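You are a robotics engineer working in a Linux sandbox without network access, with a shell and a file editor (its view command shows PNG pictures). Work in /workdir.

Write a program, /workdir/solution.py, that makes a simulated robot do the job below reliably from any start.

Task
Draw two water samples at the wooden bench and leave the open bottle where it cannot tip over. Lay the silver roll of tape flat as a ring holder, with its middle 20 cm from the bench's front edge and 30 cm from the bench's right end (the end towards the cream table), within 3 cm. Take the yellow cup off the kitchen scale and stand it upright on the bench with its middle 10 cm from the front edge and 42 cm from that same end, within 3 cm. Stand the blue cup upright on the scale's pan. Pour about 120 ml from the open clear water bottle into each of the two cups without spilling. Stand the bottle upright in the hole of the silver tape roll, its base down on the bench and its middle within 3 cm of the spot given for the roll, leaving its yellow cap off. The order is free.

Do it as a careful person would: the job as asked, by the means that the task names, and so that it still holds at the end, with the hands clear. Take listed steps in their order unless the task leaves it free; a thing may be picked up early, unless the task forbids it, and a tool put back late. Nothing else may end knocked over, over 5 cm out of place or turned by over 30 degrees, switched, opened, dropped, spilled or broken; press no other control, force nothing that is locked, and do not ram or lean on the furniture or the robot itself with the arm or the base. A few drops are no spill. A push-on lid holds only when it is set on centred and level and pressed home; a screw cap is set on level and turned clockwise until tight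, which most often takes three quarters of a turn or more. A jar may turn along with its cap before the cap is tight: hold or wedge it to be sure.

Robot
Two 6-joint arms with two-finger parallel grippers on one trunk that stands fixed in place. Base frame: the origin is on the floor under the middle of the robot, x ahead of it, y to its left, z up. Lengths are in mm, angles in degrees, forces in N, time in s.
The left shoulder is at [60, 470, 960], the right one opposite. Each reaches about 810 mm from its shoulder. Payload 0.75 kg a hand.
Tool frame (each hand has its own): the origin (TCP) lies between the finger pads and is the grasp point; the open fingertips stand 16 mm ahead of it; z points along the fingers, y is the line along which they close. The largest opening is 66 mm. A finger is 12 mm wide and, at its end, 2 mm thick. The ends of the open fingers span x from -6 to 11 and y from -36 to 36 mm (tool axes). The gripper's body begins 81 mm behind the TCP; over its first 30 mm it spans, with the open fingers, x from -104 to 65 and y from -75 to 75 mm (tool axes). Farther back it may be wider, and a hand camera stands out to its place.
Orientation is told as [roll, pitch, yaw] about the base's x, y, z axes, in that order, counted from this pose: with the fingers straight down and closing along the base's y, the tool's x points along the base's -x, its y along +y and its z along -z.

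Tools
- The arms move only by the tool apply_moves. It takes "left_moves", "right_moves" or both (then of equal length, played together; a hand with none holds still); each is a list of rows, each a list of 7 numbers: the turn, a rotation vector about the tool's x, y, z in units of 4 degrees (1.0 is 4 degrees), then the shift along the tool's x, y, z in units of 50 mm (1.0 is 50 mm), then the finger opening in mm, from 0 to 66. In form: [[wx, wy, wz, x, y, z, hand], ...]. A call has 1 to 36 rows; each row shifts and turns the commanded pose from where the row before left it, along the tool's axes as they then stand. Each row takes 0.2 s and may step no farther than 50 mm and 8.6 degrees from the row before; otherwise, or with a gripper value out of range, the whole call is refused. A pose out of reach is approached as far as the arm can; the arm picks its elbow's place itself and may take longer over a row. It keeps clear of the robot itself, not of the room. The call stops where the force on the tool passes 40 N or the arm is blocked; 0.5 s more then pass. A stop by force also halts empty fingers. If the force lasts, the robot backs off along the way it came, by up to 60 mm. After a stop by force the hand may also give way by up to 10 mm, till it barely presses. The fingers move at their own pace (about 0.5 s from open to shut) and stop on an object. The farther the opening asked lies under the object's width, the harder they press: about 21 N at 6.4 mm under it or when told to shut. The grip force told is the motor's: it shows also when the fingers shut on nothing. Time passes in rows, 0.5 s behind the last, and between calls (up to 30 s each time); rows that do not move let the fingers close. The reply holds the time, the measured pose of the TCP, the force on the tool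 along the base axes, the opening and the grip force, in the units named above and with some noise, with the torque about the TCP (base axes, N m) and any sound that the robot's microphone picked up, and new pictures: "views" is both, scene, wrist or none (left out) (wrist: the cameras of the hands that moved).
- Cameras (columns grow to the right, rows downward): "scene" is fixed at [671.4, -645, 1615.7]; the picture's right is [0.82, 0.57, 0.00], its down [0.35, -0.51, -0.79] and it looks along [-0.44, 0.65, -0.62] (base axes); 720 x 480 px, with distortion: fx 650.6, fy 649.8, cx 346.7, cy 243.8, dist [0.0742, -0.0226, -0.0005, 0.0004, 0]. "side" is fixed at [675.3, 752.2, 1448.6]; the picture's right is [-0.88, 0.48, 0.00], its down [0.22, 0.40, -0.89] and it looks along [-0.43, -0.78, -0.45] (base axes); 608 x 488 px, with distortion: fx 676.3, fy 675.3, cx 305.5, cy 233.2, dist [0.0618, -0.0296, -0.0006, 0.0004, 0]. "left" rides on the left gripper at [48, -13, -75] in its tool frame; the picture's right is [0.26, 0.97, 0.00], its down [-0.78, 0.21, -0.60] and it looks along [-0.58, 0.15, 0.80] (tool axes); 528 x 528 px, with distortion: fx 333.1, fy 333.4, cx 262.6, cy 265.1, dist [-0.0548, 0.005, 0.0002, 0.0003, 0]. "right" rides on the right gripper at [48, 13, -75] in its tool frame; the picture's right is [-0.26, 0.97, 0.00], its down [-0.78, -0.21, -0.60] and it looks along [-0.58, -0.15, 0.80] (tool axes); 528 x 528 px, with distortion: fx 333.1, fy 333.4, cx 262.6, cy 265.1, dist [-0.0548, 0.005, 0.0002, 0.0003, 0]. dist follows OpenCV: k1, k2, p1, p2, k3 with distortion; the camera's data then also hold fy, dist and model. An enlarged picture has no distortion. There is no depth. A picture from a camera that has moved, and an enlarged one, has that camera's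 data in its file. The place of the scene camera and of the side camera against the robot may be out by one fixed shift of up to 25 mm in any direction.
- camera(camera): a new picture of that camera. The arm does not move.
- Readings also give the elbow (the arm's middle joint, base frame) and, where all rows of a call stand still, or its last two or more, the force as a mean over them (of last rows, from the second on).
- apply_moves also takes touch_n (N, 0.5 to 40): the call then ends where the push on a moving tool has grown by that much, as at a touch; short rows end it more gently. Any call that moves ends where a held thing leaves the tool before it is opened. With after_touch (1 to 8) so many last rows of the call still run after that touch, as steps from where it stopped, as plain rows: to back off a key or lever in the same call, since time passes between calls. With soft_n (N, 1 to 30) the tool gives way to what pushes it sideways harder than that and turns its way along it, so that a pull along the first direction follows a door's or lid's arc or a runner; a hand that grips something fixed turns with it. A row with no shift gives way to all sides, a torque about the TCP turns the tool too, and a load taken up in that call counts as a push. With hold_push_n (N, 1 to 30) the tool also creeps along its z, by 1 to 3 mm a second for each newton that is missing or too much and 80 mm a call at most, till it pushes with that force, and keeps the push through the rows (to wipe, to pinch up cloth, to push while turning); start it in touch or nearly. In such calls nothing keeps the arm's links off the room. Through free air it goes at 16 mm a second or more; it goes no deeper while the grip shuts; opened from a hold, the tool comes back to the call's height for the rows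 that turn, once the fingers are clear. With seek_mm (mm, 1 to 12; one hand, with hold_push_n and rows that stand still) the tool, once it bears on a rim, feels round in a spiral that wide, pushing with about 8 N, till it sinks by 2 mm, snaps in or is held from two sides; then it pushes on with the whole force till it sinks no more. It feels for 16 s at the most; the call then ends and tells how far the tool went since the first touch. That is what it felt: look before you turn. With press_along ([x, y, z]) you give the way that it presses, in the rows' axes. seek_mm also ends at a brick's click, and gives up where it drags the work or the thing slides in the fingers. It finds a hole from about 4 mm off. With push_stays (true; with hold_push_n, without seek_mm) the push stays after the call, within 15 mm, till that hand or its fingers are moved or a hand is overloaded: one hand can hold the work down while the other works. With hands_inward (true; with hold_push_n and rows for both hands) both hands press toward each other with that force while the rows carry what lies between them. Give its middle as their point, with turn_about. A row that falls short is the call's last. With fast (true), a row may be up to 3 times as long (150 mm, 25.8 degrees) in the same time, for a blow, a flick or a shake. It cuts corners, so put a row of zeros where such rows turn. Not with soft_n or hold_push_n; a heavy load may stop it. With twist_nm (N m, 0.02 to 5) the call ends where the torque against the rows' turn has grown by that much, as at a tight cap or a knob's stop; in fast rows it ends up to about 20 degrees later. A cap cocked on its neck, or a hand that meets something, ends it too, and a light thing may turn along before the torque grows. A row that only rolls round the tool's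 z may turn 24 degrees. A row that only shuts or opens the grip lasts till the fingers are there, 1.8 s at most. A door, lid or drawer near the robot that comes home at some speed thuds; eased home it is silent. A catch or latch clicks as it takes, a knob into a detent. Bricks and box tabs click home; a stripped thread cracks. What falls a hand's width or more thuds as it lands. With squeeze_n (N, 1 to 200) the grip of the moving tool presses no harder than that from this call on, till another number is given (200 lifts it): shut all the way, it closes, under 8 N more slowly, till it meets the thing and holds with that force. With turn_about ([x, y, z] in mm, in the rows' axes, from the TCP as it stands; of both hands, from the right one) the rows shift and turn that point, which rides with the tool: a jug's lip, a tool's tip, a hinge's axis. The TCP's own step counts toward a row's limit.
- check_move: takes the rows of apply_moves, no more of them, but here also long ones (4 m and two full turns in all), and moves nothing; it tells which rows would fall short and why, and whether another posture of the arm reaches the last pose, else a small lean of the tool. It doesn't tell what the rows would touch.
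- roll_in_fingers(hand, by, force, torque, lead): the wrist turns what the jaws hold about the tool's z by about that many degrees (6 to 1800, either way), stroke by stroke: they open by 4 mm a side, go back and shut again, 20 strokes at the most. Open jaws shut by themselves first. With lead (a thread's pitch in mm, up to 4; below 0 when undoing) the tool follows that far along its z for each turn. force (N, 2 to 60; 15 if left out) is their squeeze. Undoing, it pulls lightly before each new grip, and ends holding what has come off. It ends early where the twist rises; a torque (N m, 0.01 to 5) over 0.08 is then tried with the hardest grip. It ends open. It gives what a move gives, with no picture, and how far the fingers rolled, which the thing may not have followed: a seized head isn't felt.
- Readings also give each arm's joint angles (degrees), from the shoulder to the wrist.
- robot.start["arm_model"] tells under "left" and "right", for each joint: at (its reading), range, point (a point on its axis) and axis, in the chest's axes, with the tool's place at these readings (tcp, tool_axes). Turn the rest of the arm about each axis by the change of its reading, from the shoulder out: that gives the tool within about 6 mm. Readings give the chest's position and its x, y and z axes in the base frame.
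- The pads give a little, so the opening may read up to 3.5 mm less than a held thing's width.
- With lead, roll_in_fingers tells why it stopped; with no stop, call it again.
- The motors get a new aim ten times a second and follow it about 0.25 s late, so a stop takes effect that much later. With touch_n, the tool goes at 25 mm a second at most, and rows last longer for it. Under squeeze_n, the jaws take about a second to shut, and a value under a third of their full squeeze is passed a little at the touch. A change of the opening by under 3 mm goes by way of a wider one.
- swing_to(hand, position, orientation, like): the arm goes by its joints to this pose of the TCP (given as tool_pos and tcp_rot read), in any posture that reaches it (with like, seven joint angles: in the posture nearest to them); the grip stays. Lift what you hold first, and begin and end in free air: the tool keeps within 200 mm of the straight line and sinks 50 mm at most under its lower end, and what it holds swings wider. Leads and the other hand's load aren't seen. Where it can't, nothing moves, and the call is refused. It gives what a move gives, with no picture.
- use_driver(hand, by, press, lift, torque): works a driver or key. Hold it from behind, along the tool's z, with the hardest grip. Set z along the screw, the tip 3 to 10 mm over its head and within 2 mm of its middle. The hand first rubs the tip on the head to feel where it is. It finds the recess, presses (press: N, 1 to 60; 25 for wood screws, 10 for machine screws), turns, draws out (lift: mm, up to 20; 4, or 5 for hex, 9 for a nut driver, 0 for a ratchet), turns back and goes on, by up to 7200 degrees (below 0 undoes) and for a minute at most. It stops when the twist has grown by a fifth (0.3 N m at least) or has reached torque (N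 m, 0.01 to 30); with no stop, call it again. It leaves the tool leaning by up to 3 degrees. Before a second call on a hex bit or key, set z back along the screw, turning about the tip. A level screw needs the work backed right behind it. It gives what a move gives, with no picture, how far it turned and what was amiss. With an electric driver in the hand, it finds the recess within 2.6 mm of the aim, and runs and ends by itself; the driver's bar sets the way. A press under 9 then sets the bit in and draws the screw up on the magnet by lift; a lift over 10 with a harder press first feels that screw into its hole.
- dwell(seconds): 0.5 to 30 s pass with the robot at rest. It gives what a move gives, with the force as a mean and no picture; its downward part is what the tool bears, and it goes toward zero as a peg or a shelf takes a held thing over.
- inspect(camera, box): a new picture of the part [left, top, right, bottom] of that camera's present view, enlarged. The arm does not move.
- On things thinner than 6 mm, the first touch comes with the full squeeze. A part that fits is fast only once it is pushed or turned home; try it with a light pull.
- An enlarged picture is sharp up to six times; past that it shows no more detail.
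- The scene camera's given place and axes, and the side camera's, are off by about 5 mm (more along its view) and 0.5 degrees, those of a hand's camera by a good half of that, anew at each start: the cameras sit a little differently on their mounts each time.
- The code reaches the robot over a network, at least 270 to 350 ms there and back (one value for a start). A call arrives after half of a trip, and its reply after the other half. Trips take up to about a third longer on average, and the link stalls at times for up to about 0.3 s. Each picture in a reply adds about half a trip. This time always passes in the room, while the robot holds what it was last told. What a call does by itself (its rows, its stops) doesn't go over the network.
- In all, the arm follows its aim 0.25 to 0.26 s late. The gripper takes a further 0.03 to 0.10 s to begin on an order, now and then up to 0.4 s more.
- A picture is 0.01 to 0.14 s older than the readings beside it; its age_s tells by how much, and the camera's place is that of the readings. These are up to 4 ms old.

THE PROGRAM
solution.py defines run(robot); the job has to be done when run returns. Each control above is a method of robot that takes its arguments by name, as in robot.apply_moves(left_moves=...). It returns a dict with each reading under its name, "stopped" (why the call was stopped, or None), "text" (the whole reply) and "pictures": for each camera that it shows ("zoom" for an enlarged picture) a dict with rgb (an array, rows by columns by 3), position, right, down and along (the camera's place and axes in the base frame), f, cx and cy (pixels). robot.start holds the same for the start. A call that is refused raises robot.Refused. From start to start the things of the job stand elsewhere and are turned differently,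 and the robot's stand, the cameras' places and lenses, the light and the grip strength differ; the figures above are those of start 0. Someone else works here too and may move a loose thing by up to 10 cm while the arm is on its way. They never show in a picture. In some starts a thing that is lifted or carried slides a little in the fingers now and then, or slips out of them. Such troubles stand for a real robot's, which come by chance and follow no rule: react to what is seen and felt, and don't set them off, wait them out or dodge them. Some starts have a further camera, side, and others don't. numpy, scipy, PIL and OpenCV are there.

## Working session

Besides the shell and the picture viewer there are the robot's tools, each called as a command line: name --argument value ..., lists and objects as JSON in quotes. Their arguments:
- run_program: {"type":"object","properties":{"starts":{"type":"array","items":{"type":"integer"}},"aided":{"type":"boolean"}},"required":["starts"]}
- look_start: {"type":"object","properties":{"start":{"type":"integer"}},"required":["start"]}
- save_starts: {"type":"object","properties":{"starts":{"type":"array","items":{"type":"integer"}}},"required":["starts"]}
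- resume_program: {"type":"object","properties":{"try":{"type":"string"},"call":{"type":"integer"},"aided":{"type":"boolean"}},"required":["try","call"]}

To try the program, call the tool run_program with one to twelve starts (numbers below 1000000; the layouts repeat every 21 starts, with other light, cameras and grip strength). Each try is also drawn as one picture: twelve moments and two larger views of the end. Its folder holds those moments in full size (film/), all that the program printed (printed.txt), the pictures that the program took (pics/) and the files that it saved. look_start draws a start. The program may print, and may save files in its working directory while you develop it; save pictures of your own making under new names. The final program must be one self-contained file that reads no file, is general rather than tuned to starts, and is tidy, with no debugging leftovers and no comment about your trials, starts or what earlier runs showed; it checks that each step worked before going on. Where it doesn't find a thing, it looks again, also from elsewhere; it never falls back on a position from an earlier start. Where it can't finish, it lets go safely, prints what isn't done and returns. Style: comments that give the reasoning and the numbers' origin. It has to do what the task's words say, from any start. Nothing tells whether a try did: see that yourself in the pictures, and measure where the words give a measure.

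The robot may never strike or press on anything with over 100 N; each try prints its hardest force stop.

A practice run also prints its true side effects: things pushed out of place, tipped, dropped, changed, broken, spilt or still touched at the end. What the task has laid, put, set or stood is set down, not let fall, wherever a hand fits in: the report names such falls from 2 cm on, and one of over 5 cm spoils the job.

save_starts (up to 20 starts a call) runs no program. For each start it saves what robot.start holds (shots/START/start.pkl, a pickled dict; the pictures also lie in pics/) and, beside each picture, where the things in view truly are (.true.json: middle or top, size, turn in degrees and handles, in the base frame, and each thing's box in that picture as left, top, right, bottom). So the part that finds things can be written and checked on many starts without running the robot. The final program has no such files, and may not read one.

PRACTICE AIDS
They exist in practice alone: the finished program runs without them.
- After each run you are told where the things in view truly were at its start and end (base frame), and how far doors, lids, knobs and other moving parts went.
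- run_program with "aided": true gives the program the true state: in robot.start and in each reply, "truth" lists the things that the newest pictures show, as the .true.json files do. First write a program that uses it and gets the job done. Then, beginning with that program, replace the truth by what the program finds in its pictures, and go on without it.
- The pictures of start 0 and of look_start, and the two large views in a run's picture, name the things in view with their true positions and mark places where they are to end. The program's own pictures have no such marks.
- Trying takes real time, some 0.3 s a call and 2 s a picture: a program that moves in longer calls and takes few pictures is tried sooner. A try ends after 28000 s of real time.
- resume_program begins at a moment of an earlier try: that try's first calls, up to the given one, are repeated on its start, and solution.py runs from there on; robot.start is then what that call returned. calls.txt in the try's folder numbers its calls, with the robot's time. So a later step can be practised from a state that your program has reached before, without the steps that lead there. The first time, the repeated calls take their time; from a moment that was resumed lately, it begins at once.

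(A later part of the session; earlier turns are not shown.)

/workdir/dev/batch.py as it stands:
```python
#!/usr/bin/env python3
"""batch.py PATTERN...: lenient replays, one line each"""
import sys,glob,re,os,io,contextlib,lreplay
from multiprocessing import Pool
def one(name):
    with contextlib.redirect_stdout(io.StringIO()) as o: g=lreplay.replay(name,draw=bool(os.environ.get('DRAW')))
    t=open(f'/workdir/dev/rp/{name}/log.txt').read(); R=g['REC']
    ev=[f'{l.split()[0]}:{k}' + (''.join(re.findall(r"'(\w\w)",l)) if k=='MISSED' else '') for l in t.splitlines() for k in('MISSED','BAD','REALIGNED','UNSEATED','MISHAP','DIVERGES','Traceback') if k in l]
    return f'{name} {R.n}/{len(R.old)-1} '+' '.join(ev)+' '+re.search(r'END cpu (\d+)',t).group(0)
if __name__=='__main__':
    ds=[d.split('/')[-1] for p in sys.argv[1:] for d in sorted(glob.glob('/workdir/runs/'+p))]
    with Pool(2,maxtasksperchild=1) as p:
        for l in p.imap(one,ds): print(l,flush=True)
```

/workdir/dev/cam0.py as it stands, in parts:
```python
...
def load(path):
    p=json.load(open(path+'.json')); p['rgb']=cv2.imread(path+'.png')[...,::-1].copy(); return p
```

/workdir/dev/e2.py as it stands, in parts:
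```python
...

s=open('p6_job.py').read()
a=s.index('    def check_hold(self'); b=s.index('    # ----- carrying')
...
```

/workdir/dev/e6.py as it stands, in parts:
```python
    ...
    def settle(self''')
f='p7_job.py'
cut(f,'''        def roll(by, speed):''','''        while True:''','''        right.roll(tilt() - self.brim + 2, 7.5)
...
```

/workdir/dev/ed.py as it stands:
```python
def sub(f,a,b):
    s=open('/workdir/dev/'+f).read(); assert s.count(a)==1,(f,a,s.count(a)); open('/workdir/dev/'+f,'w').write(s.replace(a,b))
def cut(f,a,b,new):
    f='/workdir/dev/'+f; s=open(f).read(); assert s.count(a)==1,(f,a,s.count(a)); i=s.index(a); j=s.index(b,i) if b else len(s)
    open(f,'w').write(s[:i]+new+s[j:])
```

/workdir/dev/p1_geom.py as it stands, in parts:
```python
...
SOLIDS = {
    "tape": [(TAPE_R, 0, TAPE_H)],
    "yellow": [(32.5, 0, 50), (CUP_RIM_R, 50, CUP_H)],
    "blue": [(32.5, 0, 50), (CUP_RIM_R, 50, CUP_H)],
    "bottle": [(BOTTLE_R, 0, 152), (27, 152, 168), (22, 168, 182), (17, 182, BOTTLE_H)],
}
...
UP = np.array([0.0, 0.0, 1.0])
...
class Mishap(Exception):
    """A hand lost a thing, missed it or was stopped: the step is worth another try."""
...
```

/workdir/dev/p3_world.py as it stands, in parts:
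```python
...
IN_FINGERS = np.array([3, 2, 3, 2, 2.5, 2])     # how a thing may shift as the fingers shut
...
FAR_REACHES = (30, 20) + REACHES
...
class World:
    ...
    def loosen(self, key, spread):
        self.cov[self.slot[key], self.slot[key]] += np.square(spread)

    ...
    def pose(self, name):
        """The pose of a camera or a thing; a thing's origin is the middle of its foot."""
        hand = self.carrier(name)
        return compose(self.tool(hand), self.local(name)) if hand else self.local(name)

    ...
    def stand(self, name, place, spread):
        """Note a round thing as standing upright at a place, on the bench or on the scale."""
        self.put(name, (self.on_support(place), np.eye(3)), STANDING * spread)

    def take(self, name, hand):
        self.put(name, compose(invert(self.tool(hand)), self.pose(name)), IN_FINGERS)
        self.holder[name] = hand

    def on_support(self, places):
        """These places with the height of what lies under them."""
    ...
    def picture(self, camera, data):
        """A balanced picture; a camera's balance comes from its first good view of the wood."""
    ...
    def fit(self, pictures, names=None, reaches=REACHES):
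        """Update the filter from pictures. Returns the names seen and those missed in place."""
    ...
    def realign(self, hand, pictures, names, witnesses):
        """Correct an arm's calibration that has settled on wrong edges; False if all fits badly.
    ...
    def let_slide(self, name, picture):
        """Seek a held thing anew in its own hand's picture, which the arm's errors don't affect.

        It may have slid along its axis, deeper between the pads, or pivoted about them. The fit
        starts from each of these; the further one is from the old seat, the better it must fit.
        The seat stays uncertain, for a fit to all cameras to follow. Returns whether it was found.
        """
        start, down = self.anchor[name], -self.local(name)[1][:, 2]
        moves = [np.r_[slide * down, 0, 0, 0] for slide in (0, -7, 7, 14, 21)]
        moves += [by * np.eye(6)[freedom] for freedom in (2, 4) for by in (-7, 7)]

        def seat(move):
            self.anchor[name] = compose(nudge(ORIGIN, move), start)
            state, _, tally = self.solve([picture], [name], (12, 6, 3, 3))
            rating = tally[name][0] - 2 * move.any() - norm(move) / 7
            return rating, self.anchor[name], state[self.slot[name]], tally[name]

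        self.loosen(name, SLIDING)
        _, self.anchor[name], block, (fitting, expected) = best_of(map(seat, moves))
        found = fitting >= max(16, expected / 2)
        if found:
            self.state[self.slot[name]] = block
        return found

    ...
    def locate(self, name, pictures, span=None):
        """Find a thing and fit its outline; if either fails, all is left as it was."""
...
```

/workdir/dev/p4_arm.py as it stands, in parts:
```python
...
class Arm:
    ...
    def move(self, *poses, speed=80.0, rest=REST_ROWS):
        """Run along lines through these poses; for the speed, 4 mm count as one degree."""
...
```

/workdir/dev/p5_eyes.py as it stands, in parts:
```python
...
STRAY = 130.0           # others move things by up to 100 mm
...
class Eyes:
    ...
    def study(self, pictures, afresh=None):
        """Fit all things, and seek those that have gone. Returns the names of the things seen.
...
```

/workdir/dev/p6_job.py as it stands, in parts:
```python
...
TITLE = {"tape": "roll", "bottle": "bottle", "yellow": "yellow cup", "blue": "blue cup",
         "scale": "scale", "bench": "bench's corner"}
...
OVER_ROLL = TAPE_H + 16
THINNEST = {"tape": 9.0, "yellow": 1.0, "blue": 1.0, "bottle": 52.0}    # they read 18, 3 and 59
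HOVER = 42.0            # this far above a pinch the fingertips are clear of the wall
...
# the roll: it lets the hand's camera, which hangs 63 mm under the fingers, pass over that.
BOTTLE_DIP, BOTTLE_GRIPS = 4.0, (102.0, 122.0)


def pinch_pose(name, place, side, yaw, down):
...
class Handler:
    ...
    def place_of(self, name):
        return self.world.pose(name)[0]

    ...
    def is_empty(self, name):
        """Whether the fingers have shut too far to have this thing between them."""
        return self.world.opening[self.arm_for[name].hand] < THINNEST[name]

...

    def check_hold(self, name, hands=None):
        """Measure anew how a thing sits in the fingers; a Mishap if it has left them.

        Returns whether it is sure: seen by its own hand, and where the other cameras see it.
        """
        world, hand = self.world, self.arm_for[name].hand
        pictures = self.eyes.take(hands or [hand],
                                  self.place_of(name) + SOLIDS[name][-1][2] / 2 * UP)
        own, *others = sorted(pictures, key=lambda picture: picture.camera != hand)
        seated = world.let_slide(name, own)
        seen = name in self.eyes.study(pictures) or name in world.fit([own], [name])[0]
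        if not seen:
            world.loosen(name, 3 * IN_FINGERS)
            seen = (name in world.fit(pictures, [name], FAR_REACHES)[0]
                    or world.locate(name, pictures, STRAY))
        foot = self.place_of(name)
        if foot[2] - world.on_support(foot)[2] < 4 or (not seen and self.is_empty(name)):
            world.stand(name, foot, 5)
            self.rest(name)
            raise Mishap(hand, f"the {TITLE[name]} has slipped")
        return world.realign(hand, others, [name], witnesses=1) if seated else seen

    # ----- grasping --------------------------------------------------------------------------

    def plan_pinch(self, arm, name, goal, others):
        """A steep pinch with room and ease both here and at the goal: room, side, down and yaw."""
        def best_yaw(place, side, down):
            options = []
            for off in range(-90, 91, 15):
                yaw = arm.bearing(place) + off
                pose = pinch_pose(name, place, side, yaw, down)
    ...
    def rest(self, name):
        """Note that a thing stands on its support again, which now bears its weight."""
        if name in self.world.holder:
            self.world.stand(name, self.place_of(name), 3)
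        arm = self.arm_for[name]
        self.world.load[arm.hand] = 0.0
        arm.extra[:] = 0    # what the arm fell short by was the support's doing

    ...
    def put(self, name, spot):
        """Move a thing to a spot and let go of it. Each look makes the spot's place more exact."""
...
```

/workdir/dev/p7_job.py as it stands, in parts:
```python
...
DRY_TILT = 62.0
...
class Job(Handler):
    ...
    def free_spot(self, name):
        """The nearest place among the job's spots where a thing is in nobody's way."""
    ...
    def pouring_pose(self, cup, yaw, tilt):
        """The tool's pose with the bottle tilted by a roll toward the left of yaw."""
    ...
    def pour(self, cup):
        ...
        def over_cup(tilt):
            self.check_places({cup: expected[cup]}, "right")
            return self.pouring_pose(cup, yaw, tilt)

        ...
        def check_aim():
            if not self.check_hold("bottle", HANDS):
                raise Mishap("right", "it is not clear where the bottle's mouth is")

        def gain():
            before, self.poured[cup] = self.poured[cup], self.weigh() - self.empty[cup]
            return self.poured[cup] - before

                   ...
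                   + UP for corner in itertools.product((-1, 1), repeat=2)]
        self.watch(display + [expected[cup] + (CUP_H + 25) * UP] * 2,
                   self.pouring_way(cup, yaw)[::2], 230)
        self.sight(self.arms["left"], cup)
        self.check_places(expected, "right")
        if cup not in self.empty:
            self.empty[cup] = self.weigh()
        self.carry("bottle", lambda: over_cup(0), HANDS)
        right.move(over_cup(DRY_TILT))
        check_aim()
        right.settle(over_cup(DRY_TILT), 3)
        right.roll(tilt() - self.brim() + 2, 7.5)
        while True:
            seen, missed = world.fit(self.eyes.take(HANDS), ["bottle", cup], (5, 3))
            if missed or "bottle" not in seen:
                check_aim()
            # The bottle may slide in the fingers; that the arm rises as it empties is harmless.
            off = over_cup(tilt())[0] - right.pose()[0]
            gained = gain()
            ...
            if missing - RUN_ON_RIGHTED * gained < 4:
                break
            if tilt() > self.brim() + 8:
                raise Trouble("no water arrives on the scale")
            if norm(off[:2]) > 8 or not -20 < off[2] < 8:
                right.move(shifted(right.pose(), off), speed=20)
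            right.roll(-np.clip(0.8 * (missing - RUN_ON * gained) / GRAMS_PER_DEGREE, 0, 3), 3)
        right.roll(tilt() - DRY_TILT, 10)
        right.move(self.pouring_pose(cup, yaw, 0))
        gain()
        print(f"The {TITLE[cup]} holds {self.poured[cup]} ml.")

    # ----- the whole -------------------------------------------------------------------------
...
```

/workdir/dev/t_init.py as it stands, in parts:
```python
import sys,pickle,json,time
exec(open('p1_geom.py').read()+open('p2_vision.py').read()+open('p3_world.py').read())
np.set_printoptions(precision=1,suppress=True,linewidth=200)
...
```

View /workdir/dev/m.png

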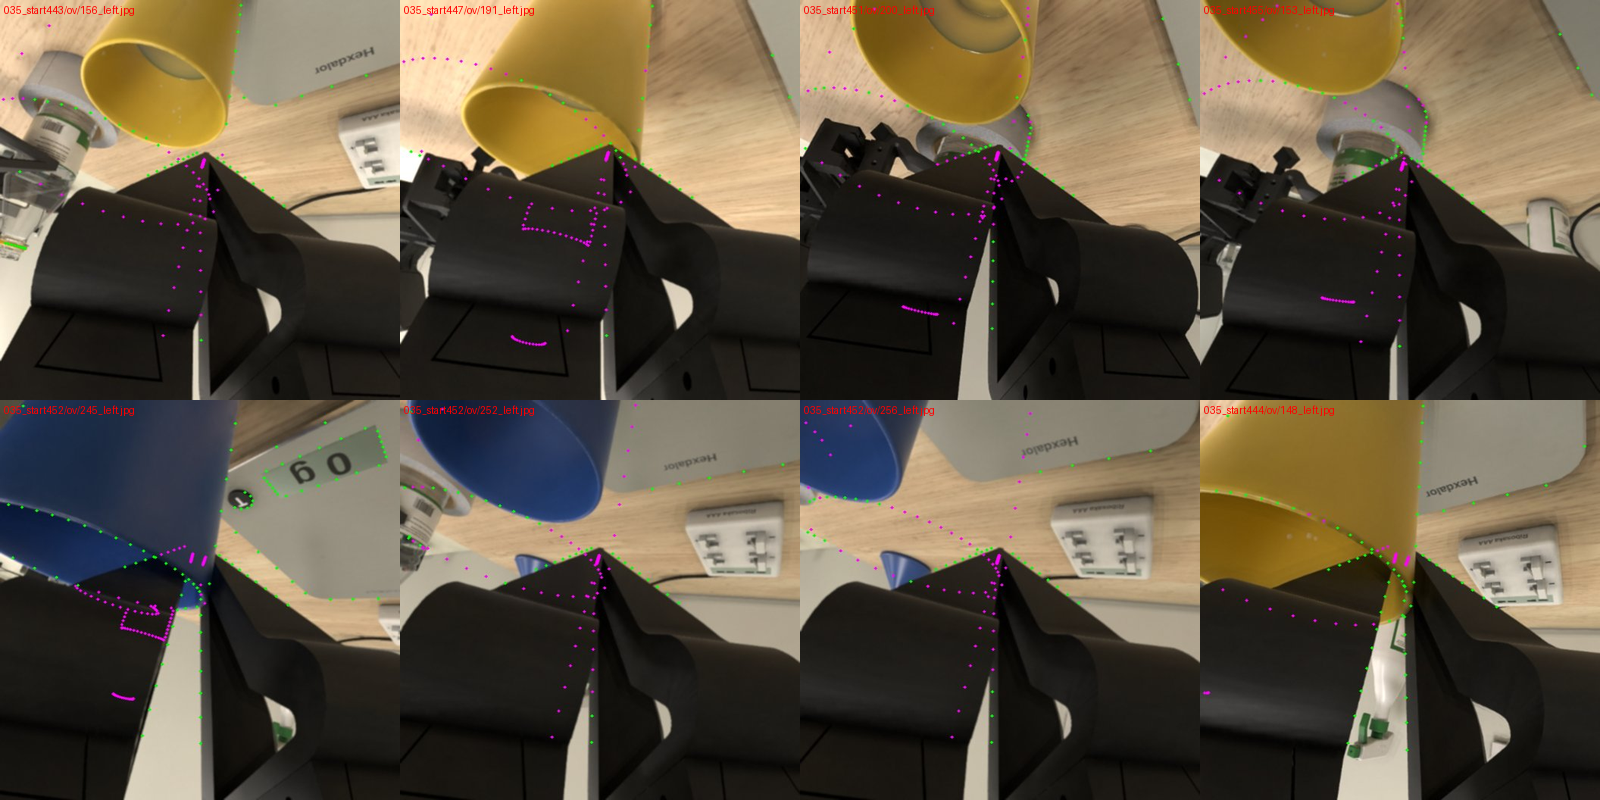

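```bash
cd /workdir; grep -HE "fit \[(left|right)\] seen (yellow|blue|tape|bottle)? ?(yellow|blue|tape|bottle|MISSED)" runs/02[4-9]*/log.txt runs/03[1-4]*/log.txt | cut -c1-200 | head -40; echo; grep -H "MISSED" runs/02[4-9]*/log.txt runs/03[1-4]*/log.txt | cut -c1-170 | head -70
```

```text
runs/024_start400/log.txt:  3    13s   fit [right] seen tape,yellow,bottle,scale  
runs/024_start400/log.txt:  5    21s   fit [left] seen tape,yellow,blue,bottle,scale  
runs/024_start400/log.txt:  7    27s   fit [left] seen tape,yellow,blue,bottle,scale  
runs/024_start400/log.txt:  9    32s   fit [right] seen tape,yellow,blue,bottle,scale  
runs/024_start400/log.txt: 27    80s   fit [right] seen  tape=[ 365.7 -178.4  918.1] 
runs/024_start400/log.txt: 30    87s   fit [right] seen tape tape=[ 498.2 -145.4  915.4] tape@[ 4.6 46.7 39.7] foot[ 498.2 -145.4  915.4] lean3.3
runs/024_start400/log.txt: 66   168s   fit [right] seen bottle bottle=[551.2 -20.  918.3] bottle@[101.4  -2.2  11.9] foot[551.2 -20.  918.3] lean1.2
runs/024_start400/log.txt: 70   175s   fit [right] seen bottle bottle=[541.9   7.1 933.1] bottle@[101.3  -2.   12.1] foot[541.9   7.1 933.1] lean0.7
runs/024_start400/log.txt: 74   186s   fit [right] seen bottle bottle=[569.8 -72.1 988.1] bottle@[101.3  -1.9  12.1] foot[569.8 -72.1 988.1] lean61.4
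runs/024_start400/log.txt:109   244s   fit [right] seen bottle bottle=[ 499.9 -141.8  963. ] bottle@[101.3  -1.6  12.2] foot[ 499.9 -141.8  963. ] lean0.6
runs/024_start400/log.txt:116   257s   fit [right] seen bottle bottle=[ 500.8 -141.8  924.8] bottle@[105.8  -1.3  15.3] foot[ 500.8 -141.8  924.8] lean1.5
runs/024_start400/log.txt:133   294s   fit [left] seen yellow yellow=[496.  124.1 934.5] yellow@[ 39.6 -25.9  81.3] foot[496.  124.1 934.5] lean0.3
runs/024_start400/log.txt:136   304s   fit [left] seen yellow yellow=[396.9 -25.  921.1] yellow@[ 39.5 -25.4  81.6] foot[396.9 -25.  921.1] lean0.3
runs/024_start400/log.txt:159   352s   fit [left] seen blue blue=[337.8  88.5 918. ] blue@[ 40.4 -30.4  83.2] foot[337.8  88.5 918. ] lean3.3
runs/024_start400/log.txt:162   362s   fit [left] seen blue blue=[517.5 122.3 939.5] blue@[ 39.7 -30.7  83.6] foot[517.5 122.3 939.5] lean0.9
runs/024_start400/log.txt:178   397s   fit [right] seen bottle bottle=[ 504.1 -140.8  960.5] bottle@[105.9  -1.2  14.9] foot[ 504.1 -140.8  960.5] lean1.1
runs/024_start400/log.txt:182   406s   fit [right] seen bottle bottle=[570.8  14.1 942.4] bottle@[106.   -1.2  14.3] foot[570.8  14.1 942.4] lean2.1
runs/024_start400/log.txt:186   416s   fit [right] seen bottle bottle=[608.8 -70.5 997.7] bottle@[105.9  -1.2  14.7] foot[608.8 -70.5 997.7] lean61.3
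runs/024_start400/log.txt:213   468s   fit [right] seen bottle bottle=[ 501.4 -142.6  962.9] bottle@[105.9  -1.1  14.7] foot[ 501.4 -142.6  962.9] lean0.6
runs/024_start400/log.txt:221   484s   fit [right] seen bottle bottle=[ 499.  -143.6  931.2] bottle@[105.8  -1.2  14.8] foot[ 499.  -143.6  931.2] lean0.2
runs/024_start401/log.txt:  3    13s   fit [right] seen tape,yellow,bottle,scale  
runs/024_start401/log.txt:  5    21s   fit [left] seen tape,yellow,blue,bottle,scale  
runs/024_start401/log.txt:  7    26s   fit [left] seen tape,yellow,bottle,scale  
runs/024_start401/log.txt:  9    31s   fit [right] seen tape,yellow,blue,bottle,scale  
runs/024_start401/log.txt: 12    44s   fit [right] seen tape  
runs/024_start401/log.txt: 25    75s   fit [right] seen  tape=[ 376.2 -281.7  915. ] 
runs/024_start401/log.txt: 28    81s   fit [right] seen  tape=[ 452.4 -255.2  919.1] 
runs/024_start401/log.txt: 61   153s   fit [right] seen bottle bottle=[ 523.8 -135.9  919.1] bottle@[99.8 -0.4  9.8] foot[ 523.8 -135.9  919.1] lean1.4
runs/024_start401/log.txt: 65   160s   fit [right] seen bottle bottle=[ 502.  -100.3  932.1] bottle@[99.9 -0.4  9.9] foot[ 502.  -100.3  932.1] lean0.9
runs/024_start401/log.txt: 70   171s   fit [right] seen bottle bottle=[ 534.8 -183.4  986.8] bottle@[99.7 -0.4  9.9] foot[ 534.8 -183.4  986.8] lean61.5
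runs/024_start401/log.txt:105   226s   fit [right] seen bottle bottle=[ 450.6 -256.4  960.1] bottle@[99.7 -0.3  9.9] foot[ 450.6 -256.4  960.1] lean0.3
runs/024_start401/log.txt:111   237s   fit [right] seen bottle bottle=[ 450.7 -255.8  928.5] bottle@[99.8 -0.4  9.8] foot[ 450.7 -255.8  928.5] lean0.2
runs/024_start401/log.txt:128   275s   fit [left] seen yellow yellow=[447.5  18.8 937.9] yellow@[ 78.2 -28.9  55.1] foot[447.5  18.8 937.9] lean2.9
runs/024_start401/log.txt:131   284s   fit [left] seen yellow yellow=[ 352.1 -130.1  916.5] yellow@[ 77.9 -28.8  55.2] foot[ 352.1 -130.1  916.5] lean0.8
runs/024_start401/log.txt:153   331s   fit [left] seen blue blue=[295.6 -10.3 914.8] blue@[ 53.8 -26.2  79.4] foot[295.6 -10.3 914.8] lean0.7
runs/024_start401/log.txt:156   340s   fit [left] seen blue blue=[471.4  13.5 939.4] blue@[ 53.1 -25.7  79.9] foot[471.4  13.5 939.4] lean0.6
runs/024_start401/log.txt:173   377s   fit [right] seen bottle bottle=[ 451.3 -252.7  958.8] bottle@[99.6 -0.4  8.6] foot[ 451.3 -252.7  958.8] lean0.5
runs/024_start401/log.txt:177   388s   fit [right] seen bottle bottle=[568.8 -66.6 946.7] bottle@[99.5 -0.7  8.7] foot[568.8 -66.6 946.7] lean0.4
runs/024_start401/log.txt:181   398s   fit [right] seen bottle bottle=[ 635.3 -127.7  995.2] bottle@[99.5 -0.5  8.8] foot[ 635.3 -127.7  995.2] lean61.8
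runs/024_start401/log.txt:217   456s   fit [right] seen bottle bottle=[ 451.9 -255.6  958.7] bottle@[99.6 -0.3  8.7] foot[ 451.9 -255.6  958.7] lean0.4

runs/024_start403/log.txt:  5    21s   fit [left] seen yellow,blue,scale MISSED ['bottle']  
runs/024_start403/log.txt:  7    27s   fit [left] seen yellow,bottle,scale MISSED ['tape']  
runs/024_start403/log.txt: 71   178s   fit [left,right,scene] seen yellow,blue,bottle,scale MISSED ['tape']  bottle@[97.6 -1.1  9.5] foot[548.3   6.  938.6] lean1.6
runs/024_start403/log.txt:179   404s   fit [left,right,scene] seen yellow,blue,bottle,scale MISSED ['tape']  bottle@[97.6 -1.4  7.4] foot[544.5 -25.8 947.5] lean0.6
runs/024_start404/log.txt:158   358s   fit [left,scene] seen tape,blue,scale MISSED ['bottle']  blue@[ 35.6 -34.2  85.2] foot[521.1 118.2 938. ] lean0.5
runs/024_start405/log.txt:122   271s   fit [left,scene] seen tape,blue,scale MISSED ['bottle']  
runs/024_start405/log.txt:159   356s   fit [left,scene] seen blue,scale,bench MISSED ['bottle']  blue@[ 53.3 -30.9  76.5] foot[519.2  73.5 943. ] lean1.4
runs/024_start408/log.txt:  5    21s   fit [left] seen yellow,blue,bottle,scale MISSED ['tape']  
runs/024_start408/log.txt:157   359s   fit [left,scene] seen blue,scale MISSED ['bottle']  blue@[ 40.7 -26.5  84.8] foot[471.1  62.  940. ] lean1.1
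runs/024_start410/log.txt:132   302s   fit [left,scene] seen yellow,scale MISSED ['bottle']  yellow@[ 72.7 -29.8  67.2] foot[497.   71.7 939.2] lean3.6
runs/024_start410/log.txt:160   371s   fit [left,scene] seen blue,scale,bench MISSED ['bottle']  blue@[ 50.8 -29.4  80.9] foot[518.9  69.  940.7] lean0.7
runs/026_start444/log.txt:212   451s   fit [left,right,scene,side] seen yellow,blue,bottle,scale,bench MISSED ['tape']  bottle@[104.   -0.1  12.8] foot[ 447.7 -198.4  939
runs/026_start444/log.txt:219   476s   fit [right,scene,side] seen blue,bottle MISSED ['tape']  bottle@[104.1  -0.7  10.9] foot[ 311.9 -333.3  904.3] lean3.2
runs/028_start453/log.txt: 46    87s   fit [right,scene,side] seen yellow,blue,bottle,scale,bench MISSED ['tape']  
runs/028_start453/log.txt: 46    87s   fit [right] seen  MISSED ['tape'] tape=[ 449.4 -155.9  948.8] 
runs/032_start449/log.txt:  8    20s   fit [left] seen yellow,blue,bottle,scale MISSED ['tape']  
runs/034_start525/log.txt:128   231s   fit [left,scene] seen yellow,blue,scale,bench MISSED ['bottle']  yellow@[ 49.9 -26.7  83. ] foot[509.7 118.3 937. ] lean2.6
runs/034_start528/log.txt:130   246s   fit [left,scene] seen yellow,blue,bottle,scale MISSED ['tape']  yellow@[ 50.5 -31.4  79.7] foot[352.7 -77.9 921.1] lean1.3
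runs/034_start557/log.txt:163   291s   fit [left,scene] seen  MISSED ['blue'] blue=[516.4  72.  938.8] 
```

```bash
cd /workdir; cat dev/mock.py
```

```text
#!/usr/bin/env python3
import warnings; warnings.simplefilter("ignore")
"""mock.py FIRST LAST [SEED]: the job's planning on a perfect kinematic robot; SEED moves a thing by up to 100 mm first"""
import sys,pickle,json,time,build,traceback
exec(build.source()); exec('def truth'+open('t_init.py').read().split('def truth')[1].split("if __name__")[0])
np.set_printoptions(precision=0,suppress=True,linewidth=200)
import os; STOP=float(os.environ.get("STOP",0)); SAG[:]=0;FRICTION[:]=0;DRAG[:]=0
class Bot:
    class Refused(Exception): pass
    def __init__(s,st):
        s.start=st; s.lk={h:Linkage(st,h) for h in HANDS}; s.p={h:read_pose(st,h) for h in HANDS}; s.q={h:np.array(st[h+'_joint angles'])[Linkage.JOINTS] for h in HANDS}; s.o={h:66 for h in HANDS}; s.t=0; s.n=0; s.worst={}
    def reply(s):
        r={'stopped':None,'text':'','time_s':s.t}; s.n+=1
        for h in HANDS:
            r[h+'_joint angles']=np.insert(s.q[h],2,0); r[h+'_tool_pos']=s.p[h][0]; r[h+'_opening']=s.o[h]
            r[h+'_tcp_rot']=Rotation.from_matrix(s.p[h][1]@FINGERS_DOWN).as_euler('xyz',degrees=True)
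        return r
    def apply_moves(s,**k):
        (h,rows),=[(n[:-6],v) for n,v in k.items() if n.endswith('_moves')]; assert 1<=len(rows)<=36; way=[]
        stop=RNG.random()<STOP
        if stop: rows=rows[:RNG.integers(1,len(rows)+1)]; OUT.append('!'+h[0]+'.'+'.'.join(f.name[:7] for f in traceback.extract_stack() if f.name not in('g','<module>','work','<lambda>','apply_moves','order','send','follow','bring','put','pour','holster','grasp','move'))[:30])
        for row in rows:
            assert norm(np.array(row[:3]))*4<=8.6 and norm(np.array(row[3:6]))<=1
            p,R=s.p[h]; s.p[h]=p+R@np.array(row[3:6])*50,R@turn(np.array(row[:3])*4); s.q[h]=s.lk[h].inverse(s.p[h],s.q[h][3]); s.t+=.2; way.append(s.p[h]); s.wrist=min(getattr(s,'wrist',99),abs(s.q[h][4]) if h in J.engaged else 99)
            s.o[h]=max(row[6],{'bottle':59.5,'tape':19}.get(J.engaged.get(h),3))
        eng=J.engaged.get(h); c=J.arms[h].clearance(way[::2]+way[-1:],touching=[eng]+(['tape'] if eng=='bottle' and norm((J.place_of('bottle')-J.place_of('tape'))[:2])<5 else []),opening=s.o[h])
        if eng in J.world.holder and min(w[0][2] for w in way)-J.arms[h].pose()[0][2]+J.place_of(eng)[2]-J.world.on_support(J.place_of(eng))[2]<12: c=99
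        where='.'.join(f.name[:7] for f in traceback.extract_stack() if f.name not in('g','<module>','work','<lambda>','apply_moves','order','send','follow','bring','put','pour','holster','grasp','move'))
        if c<5: s.worst[STEP]=min(s.worst.get(STEP,99),round(c)); OUT.append(f'#{h[0]}.{where}{c:.0f}')
        e=min(s.lk[h].inverse(p,0)[2] for p in way)
        if e<38: OUT.append(f'E{h[0]}.{where}{e:.0f}')
        return dict(s.reply(),stopped='force' if stop else None)
    def swing_to(s,hand,position,orientation,like):
        s.p[hand]=np.array(position),Rotation.from_euler('xyz',orientation,degrees=True).as_matrix()@FINGERS_DOWN; s.q[hand]=s.lk[hand].inverse(s.p[hand],like[4]); s.t+=4; OUT.append('S'+hand[0]); return s.reply()
    def dwell(s,seconds): s.t+=seconds; return s.reply()
import types
Eyes.take=lambda s,c,*a,**k:[types.SimpleNamespace(camera=x) for x in c]
Eyes.study=lambda s,*a,**k:list(s.world.poses())
World.fit=lambda s,*a,**k:(list(s.poses()),[])
World.let_slide=lambda *a:True
CHAOS=float(os.environ.get('CHAOS',0))
def free_at(w,n,p,gap=8):
    sc=abs(p-T['scale'])[:2]; r=SOLIDS[n][0][0]
    return all(norm((p-w.pose(o)[0])[:2])>widest(n)+widest(o)+gap for o in LOOSE if o!=n) and p[0]>T['bench'][0]+r and ((sc>np.add(SCALE_HALF,r)).any() or (sc<np.subtract(SCALE_HALF,r)).all())
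def slide(w,n,picture):
    if RNG.random()<CHAOS*(.3 if n!='bottle' else .05):
        by=RNG.uniform(-12,4) if n!='bottle' else RNG.uniform(-4,4); down=-w.local(n)[1][:,2]
        w.anchor[n]=compose(nudge(ORIGIN,np.r_[RNG.uniform(0,7)*down,0,by,0]),w.anchor[n]); OUT.append(f'~{by:.0f}')
    elif RNG.random()<CHAOS*.06 and lean(w.pose(n)[1])<15:
        a=w.pose(n)[0]; p=w.on_support(a+(n!='bottle')*RNG.random()*(LAST.get(n,a)-a))
        if free_at(w,n,p,0) or (n=='bottle' and norm((p-w.pose('tape')[0])[:2])<4):
            w.anchor[n]=compose(invert(w.tool(w.holder[n])),(p,np.eye(3))); OUT.append(f'v{(p-T["bench"])[:2]}')
    LAST[n]=w.pose(n)[0]
    return True
LAST={}
World.let_slide=slide
_sight=Job.sight
def sight(j,arm,name):
    w=j.world
    if RNG.random()<CHAOS*.12:
        n=name if RNG.random()<.6 else RNG.choice(LOOSE)
        if n not in j.engaged.values() and not (n in('tape','bottle') and j.bottle_in_roll()):
            for _ in range(40):
                a=w.pose(n)[0]; p=w.on_support(a+RNG.uniform(30,100)*level(RNG.uniform(0,360)))
                if p[2]==a[2] and free_at(w,n,p) and all((gap_to(m,(p,np.eye(3)),SOLIDS[n])-r).min()>8 for m,r in map(w.balls,HANDS)):
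                    w.put(n,(p,np.eye(3)),np.zeros(6)); OUT.append(f'>{n}{(p-T["bench"])[:2]}'); break
    return _sight(j,arm,name)
Job.sight=sight
World.picture=lambda s,c,d:None
def seek(j,*a):
    for n in WANTED:
        if not j.world.knows(n): j.world.put(n,(T[n].astype(float),np.eye(3)),np.zeros(6))
Job.seek=seek; Eyes.learn_mount=lambda *a:None
World.realign=lambda *a,**k:True
def weigh(j):
    j.most=max(getattr(j,'most',77.5),lean(j.world.pose('bottle')[1])); return int(45+20*(j.most-77.5))
Job.weigh=weigh
def tag(cls,name,after=None):
    f=getattr(cls,name)
    def g(s,*a,**k):
        global STEP
        if not after: STEP=name+(':'+a[0] if a else ''); OUT.append('|'+(a[0] if name=='put' else name))
        r=f(s,*a,**k)
        if after: after(s,r,*a)
        return r
    setattr(cls,name,g)
for n in('put','pour','holster','withdraw'): tag(Job,n)
tag(Job,'choose_pinch',lambda j,r,n,g:OUT.append(f'{j.arm_for[n].hand[0]}{r[0]},{r[1]},{r[2]:.0f}'))
tag(Job,'carry',lambda j,r,n,*a:OUT.append('y{:.0f}e{:.0f}w{:.0f}'.format(heading(j.arm_for[n].pose()[1][:,1])-90,*j.world.joints[j.arm_for[n].hand][[2,4]])))
tag(Job,'reach_round_bottle',lambda j,r:OUT.append('B{:.0f},{:.0f},{:.0f}'.format(heading(j.arms['right'].pose()[1][:,2])-j.arms['right'].bearing(j.place_of('bottle')),(j.arms['right'].pose()[0]-j.place_of('bottle'))[2],j.arms['right'].clearance(way_through(j.bottle_way(heading(j.arms['right'].pose()[1][:,2]),(j.arms['right'].pose()[0]-j.place_of('bottle'))[2])),touching=['bottle']))))
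tag(Job,'plan_pinch',lambda j,r,*a:OUT.append(f'({r[0]:.0f})'))
tag(Arm,'swing',lambda a,r,*p:OUT.append('S'+a.hand[0]))
tag(Job,'watch',lambda j,r,*a:OUT.append(f'W{len(j.lookouts)}'))
if os.environ.get('VERB'):
    for n in('move','sweep'): tag(Arm,n,lambda a,r,*p:a.hand[0] in os.environ['VERB'] and OUT.append(f"\n{a.hand[0]} {a.pose()[0]} y{heading(a.pose()[1][:,1])-90:.0f} d{-math.degrees(math.asin(a.pose()[1][2,2])):.0f} {a.world.joints[a.hand]} {traceback.extract_stack()[-3].name} {a.robot.worst}"))
_print=print; print=lambda *a:OUT.append(a[0]) if 'holds' not in a[0] and 'Done' not in a[0] and 'force' not in a[0] and 'slipped' not in a[0] and 'where it was' not in a[0] else None
for s in range(int(sys.argv[1]),int(sys.argv[2])):
    st=pickle.load(open(f'/workdir/shots/{s%21}/start.pkl','rb')); T=truth(s); OUT=[]; STEP=''; t0=time.time(); moved=''
    if os.environ.get('CORNER'):
        d=np.r_[np.array(os.environ['CORNER'].split(','),float)-T['bench'][:2],0]; T={n:p+d for n,p in T.items()}
    if len(sys.argv)>3:
        rng=np.random.default_rng(int(sys.argv[3])*1000+s)
        while True:
            n=rng.choice(os.environ.get('WHAT','tape,bottle,blue').split(',')); p=T[n]+rng.uniform(50,100)*level(rng.uniform(0,360))
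            if all(norm((p-T[o])[:2])>widest(n)+widest(o)+8 for o in LOOSE if o!=n) and p[0]>T['bench'][0]+widest(n) and (abs(p-T['scale'])[:2]>np.add(SCALE_HALF,widest(n))).any(): break
        T[n]=p; moved=f'{n}{(p-T["bench"])[:2]}'
    RNG=np.random.default_rng(s); LAST.clear(); bot=Bot(st); J=Job(bot)
    for go in range(2):
        try:
            try: J.work(); break
            except Trouble as e: OUT.append(('TROUBLE ' if go else 'trouble ')+str(e)+' '+'>'.join(f.name for f in traceback.extract_tb(e.__traceback__) if f.name!='g'))
            J.let_go()
        except Exception: OUT.append(traceback.format_exc()[-500:]); break
    _print(s,T['bench'][:2],moved,' '.join(OUT),bot.worst,f'wr{getattr(bot,"wrist",99):.0f} {bot.t:.0f}s {bot.n}c cpu{time.time()-t0:.0f}',flush=True)
```

```bash
cd /workdir/dev
python3 - <<'E'
from ed import sub, cut
cut('p6_job.py', '    def check_hold(', '    # ----- grasping', '''    def check_hold(self, name, hands=None):
        """Measure anew how a thing sits in the fingers; a Mishap if they no longer bear it.

        Returns whether it is sure: seen by its own hand, and where the other cameras see it.
        """
        world, hand = self.world, self.arm_for[name].hand
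        if not self.is_empty(name):
            pictures = self.eyes.take(hands or [hand],
                                      self.place_of(name) + SOLIDS[name][-1][2] / 2 * UP)
            own, *others = sorted(pictures, key=lambda picture: picture.camera != hand)
            # From so close, only the bottle shows enough marks to overrule the other cameras.
            seated = world.let_slide(name, own) and name == "bottle"
            seen = (name in self.eyes.study(pictures)
                    or (seated and name in world.fit([own], [name])[0]))
            if not seen:
                world.loosen(name, 3 * IN_FINGERS)
                seen = (name in world.fit(pictures, [name], FAR_REACHES)[0]
                        or world.locate(name, pictures, STRAY))
            foot = self.place_of(name)
            if foot[2] - world.on_support(foot)[2] > 4:
                return world.realign(hand, others, [name], witnesses=1) if seated else seen
        world.stand(name, self.place_of(name), 5)
        self.rest(name)
        raise Mishap(hand, f"the {TITLE[name]} has slipped")

''')
sub('p3_world.py', '''        moves = [np.r_[slide * down, 0, 0, 0] for slide in (0, -7, 7, 14, 21)]
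''', '''        farthest = 56 if name == "bottle" else 21   # by then the pads are off its wall
        moves = [np.r_[slide * down, 0, 0, 0] for slide in range(-7, farthest + 1, 7)]
''')
sub('p3_world.py', 'found = fitting >= max(16, expected / 2)', 'found = fitting >= max(16, 0.6 * expected)')
sub('p6_job.py', '''BOTTLE_DIP, BOTTLE_GRIPS = 4.0, (102.0, 122.0)
''', '''BOTTLE_DIP, BOTTLE_GRIPS = 4.0, (102.0, 122.0)
HIGHEST_GRIP = 135.0    # above this the pads reach the bottle's shoulder, where they hold badly
''')
sub('p6_job.py', '''THINNEST = {"tape": 9.0, "yellow": 1.0, "blue": 1.0, "bottle": 52.0}    # they read 18, 3 and 59''',
 '''THINNEST = {"tape": 9.0, "yellow": 0.8, "blue": 0.8, "bottle": 52.0}    # they read 18, 2+ and 59''')
sub('p7_job.py', '''        right.move(over_cup(DRY_TILT))
        check_aim()
''', '''        if (right.pose()[0] - self.place_of("bottle"))[2] > HIGHEST_GRIP:
            self.put("bottle", self.free_spot("bottle"))    # it has slid, and is grasped afresh
            return
        right.move(over_cup(DRY_TILT))
        check_aim()
''')
sub('p7_job.py', '''        right.move(self.pouring_pose(cup, yaw, 0))
        gain()
        print(f"The {TITLE[cup]} holds {self.poured[cup]} ml.")
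''', '''        gain()      # while the bottle's foot is still far from the pan
        print(f"The {TITLE[cup]} holds {self.poured[cup]} ml.")
        right.move(self.pouring_pose(cup, yaw, 0))
''')
E
cd /workdir; for r in 033_start512 033_start513 034_start530; do grep -E "weigh|roll " runs/$r/log.txt | cut -c1-60 | tr '\n' '|' | sed -E 's/q \[[^|]*//g; s/ +/ /g'; echo; done; python3 - <<'E'
import glob,pickle,numpy as np
def load_log(path):
    out=[]
    with open(path,'rb') as f:
        while True:
            try: out.append(pickle.load(f))
            except EOFError: return out
v=[]
for d in glob.glob('/workdir/runs/035*'):
    for name,kw,r in load_log(d+'/calls.pkl'):
        if name=='apply_moves' and 'left_moves' in kw and r['left_opening']<1.2: v.append(r['left_opening'])
print(sorted(v))
E
```

```text
 74 144s weigh -> 45| 89 171s roll -13.65 | 92 171s weigh -> 45| 93 175s roll -3.0 | 96 175s weigh -> 52| 97 180s roll -3.0 |100 180s weigh -> 88|101 185s roll -2.29 |104 185s weigh -> 136|105 189s roll -0.1 |108 189s weigh -> 152|109 193s roll -0.17 |112 193s weigh -> 164|113 199s roll 21.87 |115 204s weigh -> 166|196 337s weigh -> 45|212 371s roll -19.55 |215 371s weigh -> 45|216 376s roll -3.0 |219 376s weigh -> 53|220 381s roll -3.0 |223 381s weigh -> 98|224 385s roll -1.69 |227 385s weigh -> 141|228 389s roll -0.01 |231 389s weigh -> 157|232 393s roll -0.0 |235 393s weigh -> 161|236 400s roll 27.12 |238 405s weigh -> 161|
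 70 136s weigh -> 45| 89 169s roll -13.65 | 92 169s weigh -> 45| 93 174s roll -3.0 | 96 174s weigh -> 48| 97 179s roll -3.0 |100 179s weigh -> 90|101 184s roll -2.08 |104 184s weigh -> 133|105 188s roll -0.33 |108 188s weigh -> 152|109 192s roll -0.1 |112 192s weigh -> 160|113 198s roll 21.4 |115 202s weigh -> 160|205 348s weigh -> 45|221 382s roll -19.42 |224 382s weigh -> 45|225 387s roll -3.0 |228 387s weigh -> 55|229 392s roll -3.0 |232 392s weigh -> 99|233 396s roll -1.67 |236 396s weigh -> 138|237 400s roll -0.22 |240 400s weigh -> 159|241 407s roll 27.29 |243 412s weigh -> 162|
 19 51s MISHAP right the roll is not where it was| 66 138s weigh -> 45|105 204s roll -13.33 |108 204s weigh -> 45|109 208s roll -3.0 |112 208s weigh -> 59|113 214s roll -3.0 |116 214s weigh -> 100|117 218s roll -1.7 |120 218s weigh -> 141|121 222s roll -0.06 |124 222s weigh -> 157|125 226s roll -0.0 |128 226s weigh -> 162|129 233s roll 21.39 |131 237s weigh -> 161|199 362s weigh -> 45|211 391s roll -20.04 |214 391s weigh -> 45|215 396s roll -3.0 |218 396s weigh -> 60|219 401s roll -3.0 |222 401s weigh -> 116|223 405s roll -0.73 |226 405s weigh -> 145|227 409s roll -0.16 |230 409s weigh -> 158|231 414s roll -0.0 |234 414s weigh -> 158|235 418s roll -0.28 |238 418s weigh -> 164|239 425s roll 27.24 |241 430s weigh -> 164|
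[0.0, 0.0, 0.0, 0.0, 0.0, 0.0, 0.0, 0.0, 0.0, 0.0, 0.0, 0.0, 0.0, 0.0, 0.0, 0.0, 0.0, 0.0, 0.0, 0.0, 0.0, 0.0, 0.0, 0.0, 0.0, 0.0, 0.0, 0.1, 0.1, 0.1, 0.1, 0.1, 0.1, 0.1, 0.1, 0.1, 0.1, 0.1, 0.1, 0.1, 0.1, 0.1, 0.1, 0.1, 0.1, 0.1, 0.2, 0.2, 0.2, 0.2, 0.2, 0.2, 0.2, 0.3, 0.3, 0.3, 0.3, 0.3, 0.3]
```

```bash
cd /workdir/dev; export OMP_NUM_THREADS=1 OPENBLAS_NUM_THREADS=1; time python3 batch.py '033*' '034*' 024_start405 2>&1 | cut -c1-220
```

```text
033_start512 268/268 30:UNSEATED 34:UNSEATED END cpu 32
033_start513 271/271 29:UNSEATED 33:UNSEATED END cpu 33
033_start514 268/268 30:UNSEATED 34:UNSEATED END cpu 34
033_start515 265/265 30:UNSEATED 34:UNSEATED END cpu 34
033_start516 265/265 29:UNSEATED 33:UNSEATED END cpu 31
033_start517 265/265 30:UNSEATED 82:REALIGNED END cpu 32
033_start518 265/265 29:UNSEATED 33:UNSEATED END cpu 30
033_start519 266/266 29:UNSEATED 33:UNSEATED END cpu 30
033_start520 273/273 31:UNSEATED 35:UNSEATED END cpu 31
033_start521 265/265 29:UNSEATED 33:UNSEATED END cpu 32
033_start522 269/269 29:UNSEATED 33:UNSEATED END cpu 33
033_start527 267/267 22:MISHAP 37:UNSEATED 41:UNSEATED END cpu 34
034_start523 253/253 25:UNSEATED 28:UNSEATED 152:MISHAP END cpu 27
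034_start524 240/240 27:UNSEATED 30:UNSEATED END cpu 25
034_start525 239/239 26:UNSEATED 29:UNSEATED 128:MISSEDbo END cpu 27
034_start526 224/224 25:UNSEATED END cpu 27
034_start528 232/232 130:MISSEDta END cpu 28
034_start529 237/237 27:UNSEATED 30:UNSEATED END cpu 28
034_start530 265/265 19:MISHAP 31:UNSEATED 34:UNSEATED 69:MISHAP END cpu 31
034_start531 239/239 25:UNSEATED 28:UNSEATED END cpu 27
034_start532 237/237  END cpu 29
034_start542 247/247 19:MISHAP 31:UNSEATED 34:UNSEATED END cpu 29
034_start548 225/225 30:UNSEATED END cpu 27
034_start557 237/237 25:UNSEATED 28:UNSEATED 146:MISHAP 163:UNSEATED 163:MISSEDbl END cpu 29
multiprocessing.pool.RemoteTraceback: 
"""
Traceback (most recent call last):
  File "/workdir/dev/batch.py", line 6, in one
    with contextlib.redirect_stdout(io.StringIO()) as o: g=lreplay.replay(name,draw=bool(os.environ.get('DRAW')))
                                                           ~~~~~~~~~~~~~~^^^^^^^^^^^^^^^^^^^^^^^^^^^^^^^^^^^^^^^^
  File "/workdir/dev/lreplay.py", line 46, in replay
    g,out=prepare(name,upto,draw); g['run'](None,out); return g
                                   ~~~~~~~~^^^^^^^^^^
  File "/workdir/dev/rp/024_start405/src.py", line 2238, in run
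    REC = Rec(robot, DEV['replay'], DEV['upto'], out)
  File "/workdir/dev/rp/024_start405/src.py", line 2132, in __init__
    self.old = load_log(replay)[:upto + 1] if replay else []
               ~~~~~~~~^^^^^^^^
  File "/workdir/dev/rp/024_start405/src.py", line 2124, in load_log
    with open(path, 'rb') as f:
         ~~~~^^^^^^^^^^^^
FileNotFoundError: [Errno 2] No such file or directory: '/workdir/runs/024_start405/calls.pkl'
"""

The above exception was the direct cause of the following exception:

Traceback (most recent call last):
  File "/workdir/dev/batch.py", line 13, in <module>
    for l in p.imap(one,ds): print(l,flush=True)
             ~~~~~~^^^^^^^^
FileNotFoundError: [Errno 2] No such file or directory: '/workdir/runs/024_start405/calls.pkl'
real	6m14.261s
user	12m3.002s
sys	0m6.993s
```

```bash
cd /workdir/dev; export OMP_NUM_THREADS=1 OPENBLAS_NUM_THREADS=1; python3 lreplay.py 035_start444 80; tail -16 rp/035_start444/log.txt | cut -c1-200
```

```text
 67   130s   weigh -> 45
 71   135s   seat bottle 51 45 44 34 28 8 6 11 9 1 41 41 46 37 of 56 
 71   135s   check right [right]   
 71   135s   fit [right,scene,side] seen tape,yellow,blue,bottle,scale,bench  bottle@[95.2 -0.4 12.1] foot[494.5 -72.  914.9] lean0.6
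 71   135s   check right [scene,side] bo59/69  
 71   135s   route -> [[ 491.  -74. 1035.]y34d5,[ 503.  -57. 1035.]y32d4,[ 516.  -41. 1035.]y30d4,[ 516.  -41. 1035.]y30d4]
 79   145s   seat bottle 12 12 11 16 15 6 10 9 10 5 14 10 12 13 of 64 UNSEATED
 79   145s   check left [left] ye46/48,bl8/8,sc38/40  
 79   145s   check right [right]   
 79   145s   fit [left,right,scene,side] seen tape,yellow,blue,scale,bench MISSED ['bottle']  
 79   145s   fit [left,right,scene,side] seen  MISSED ['bottle'] bottle=[521.8 -40.5 943.3] 
 79   145s   search bottle 0.25 [506.8 -35.5 900. ]
 79   145s   fit [left,right,scene,side] seen  MISSED ['bottle'] bottle=[506.8 -35.5 900. ] 
 80   150s END cpu 17 tape[ 449.  -200.7  900. ] yellow[448.8  68.  918. ] blue[290.9  38.9 900. ] bottle[523.4 -39.  944. ] scale[451.2  68.  900. ] bench[ 247. -499.  900.]
 80   150s left mount [-1.6  1.3  5.  -0.  -0.   0. ] off [-0.2 -0.4  0.3  1.2 -0.7  2.6] give [0. 0. 0. 0. 0. 0.] base [-0.4 -0.1 -0.1 -0.  -0.   0. ]
 80   150s right mount [-3.9 -3.5  0.2 -0.1  0.2 -0.1] off [-0.7  0.   0.1  1.2  0.5 -2.8] give [ 0.  -0.1  0.5  0.   0.4  0. ] base [ 0.8 -0.2  2.4 -0.  -0.  -0. ]
```

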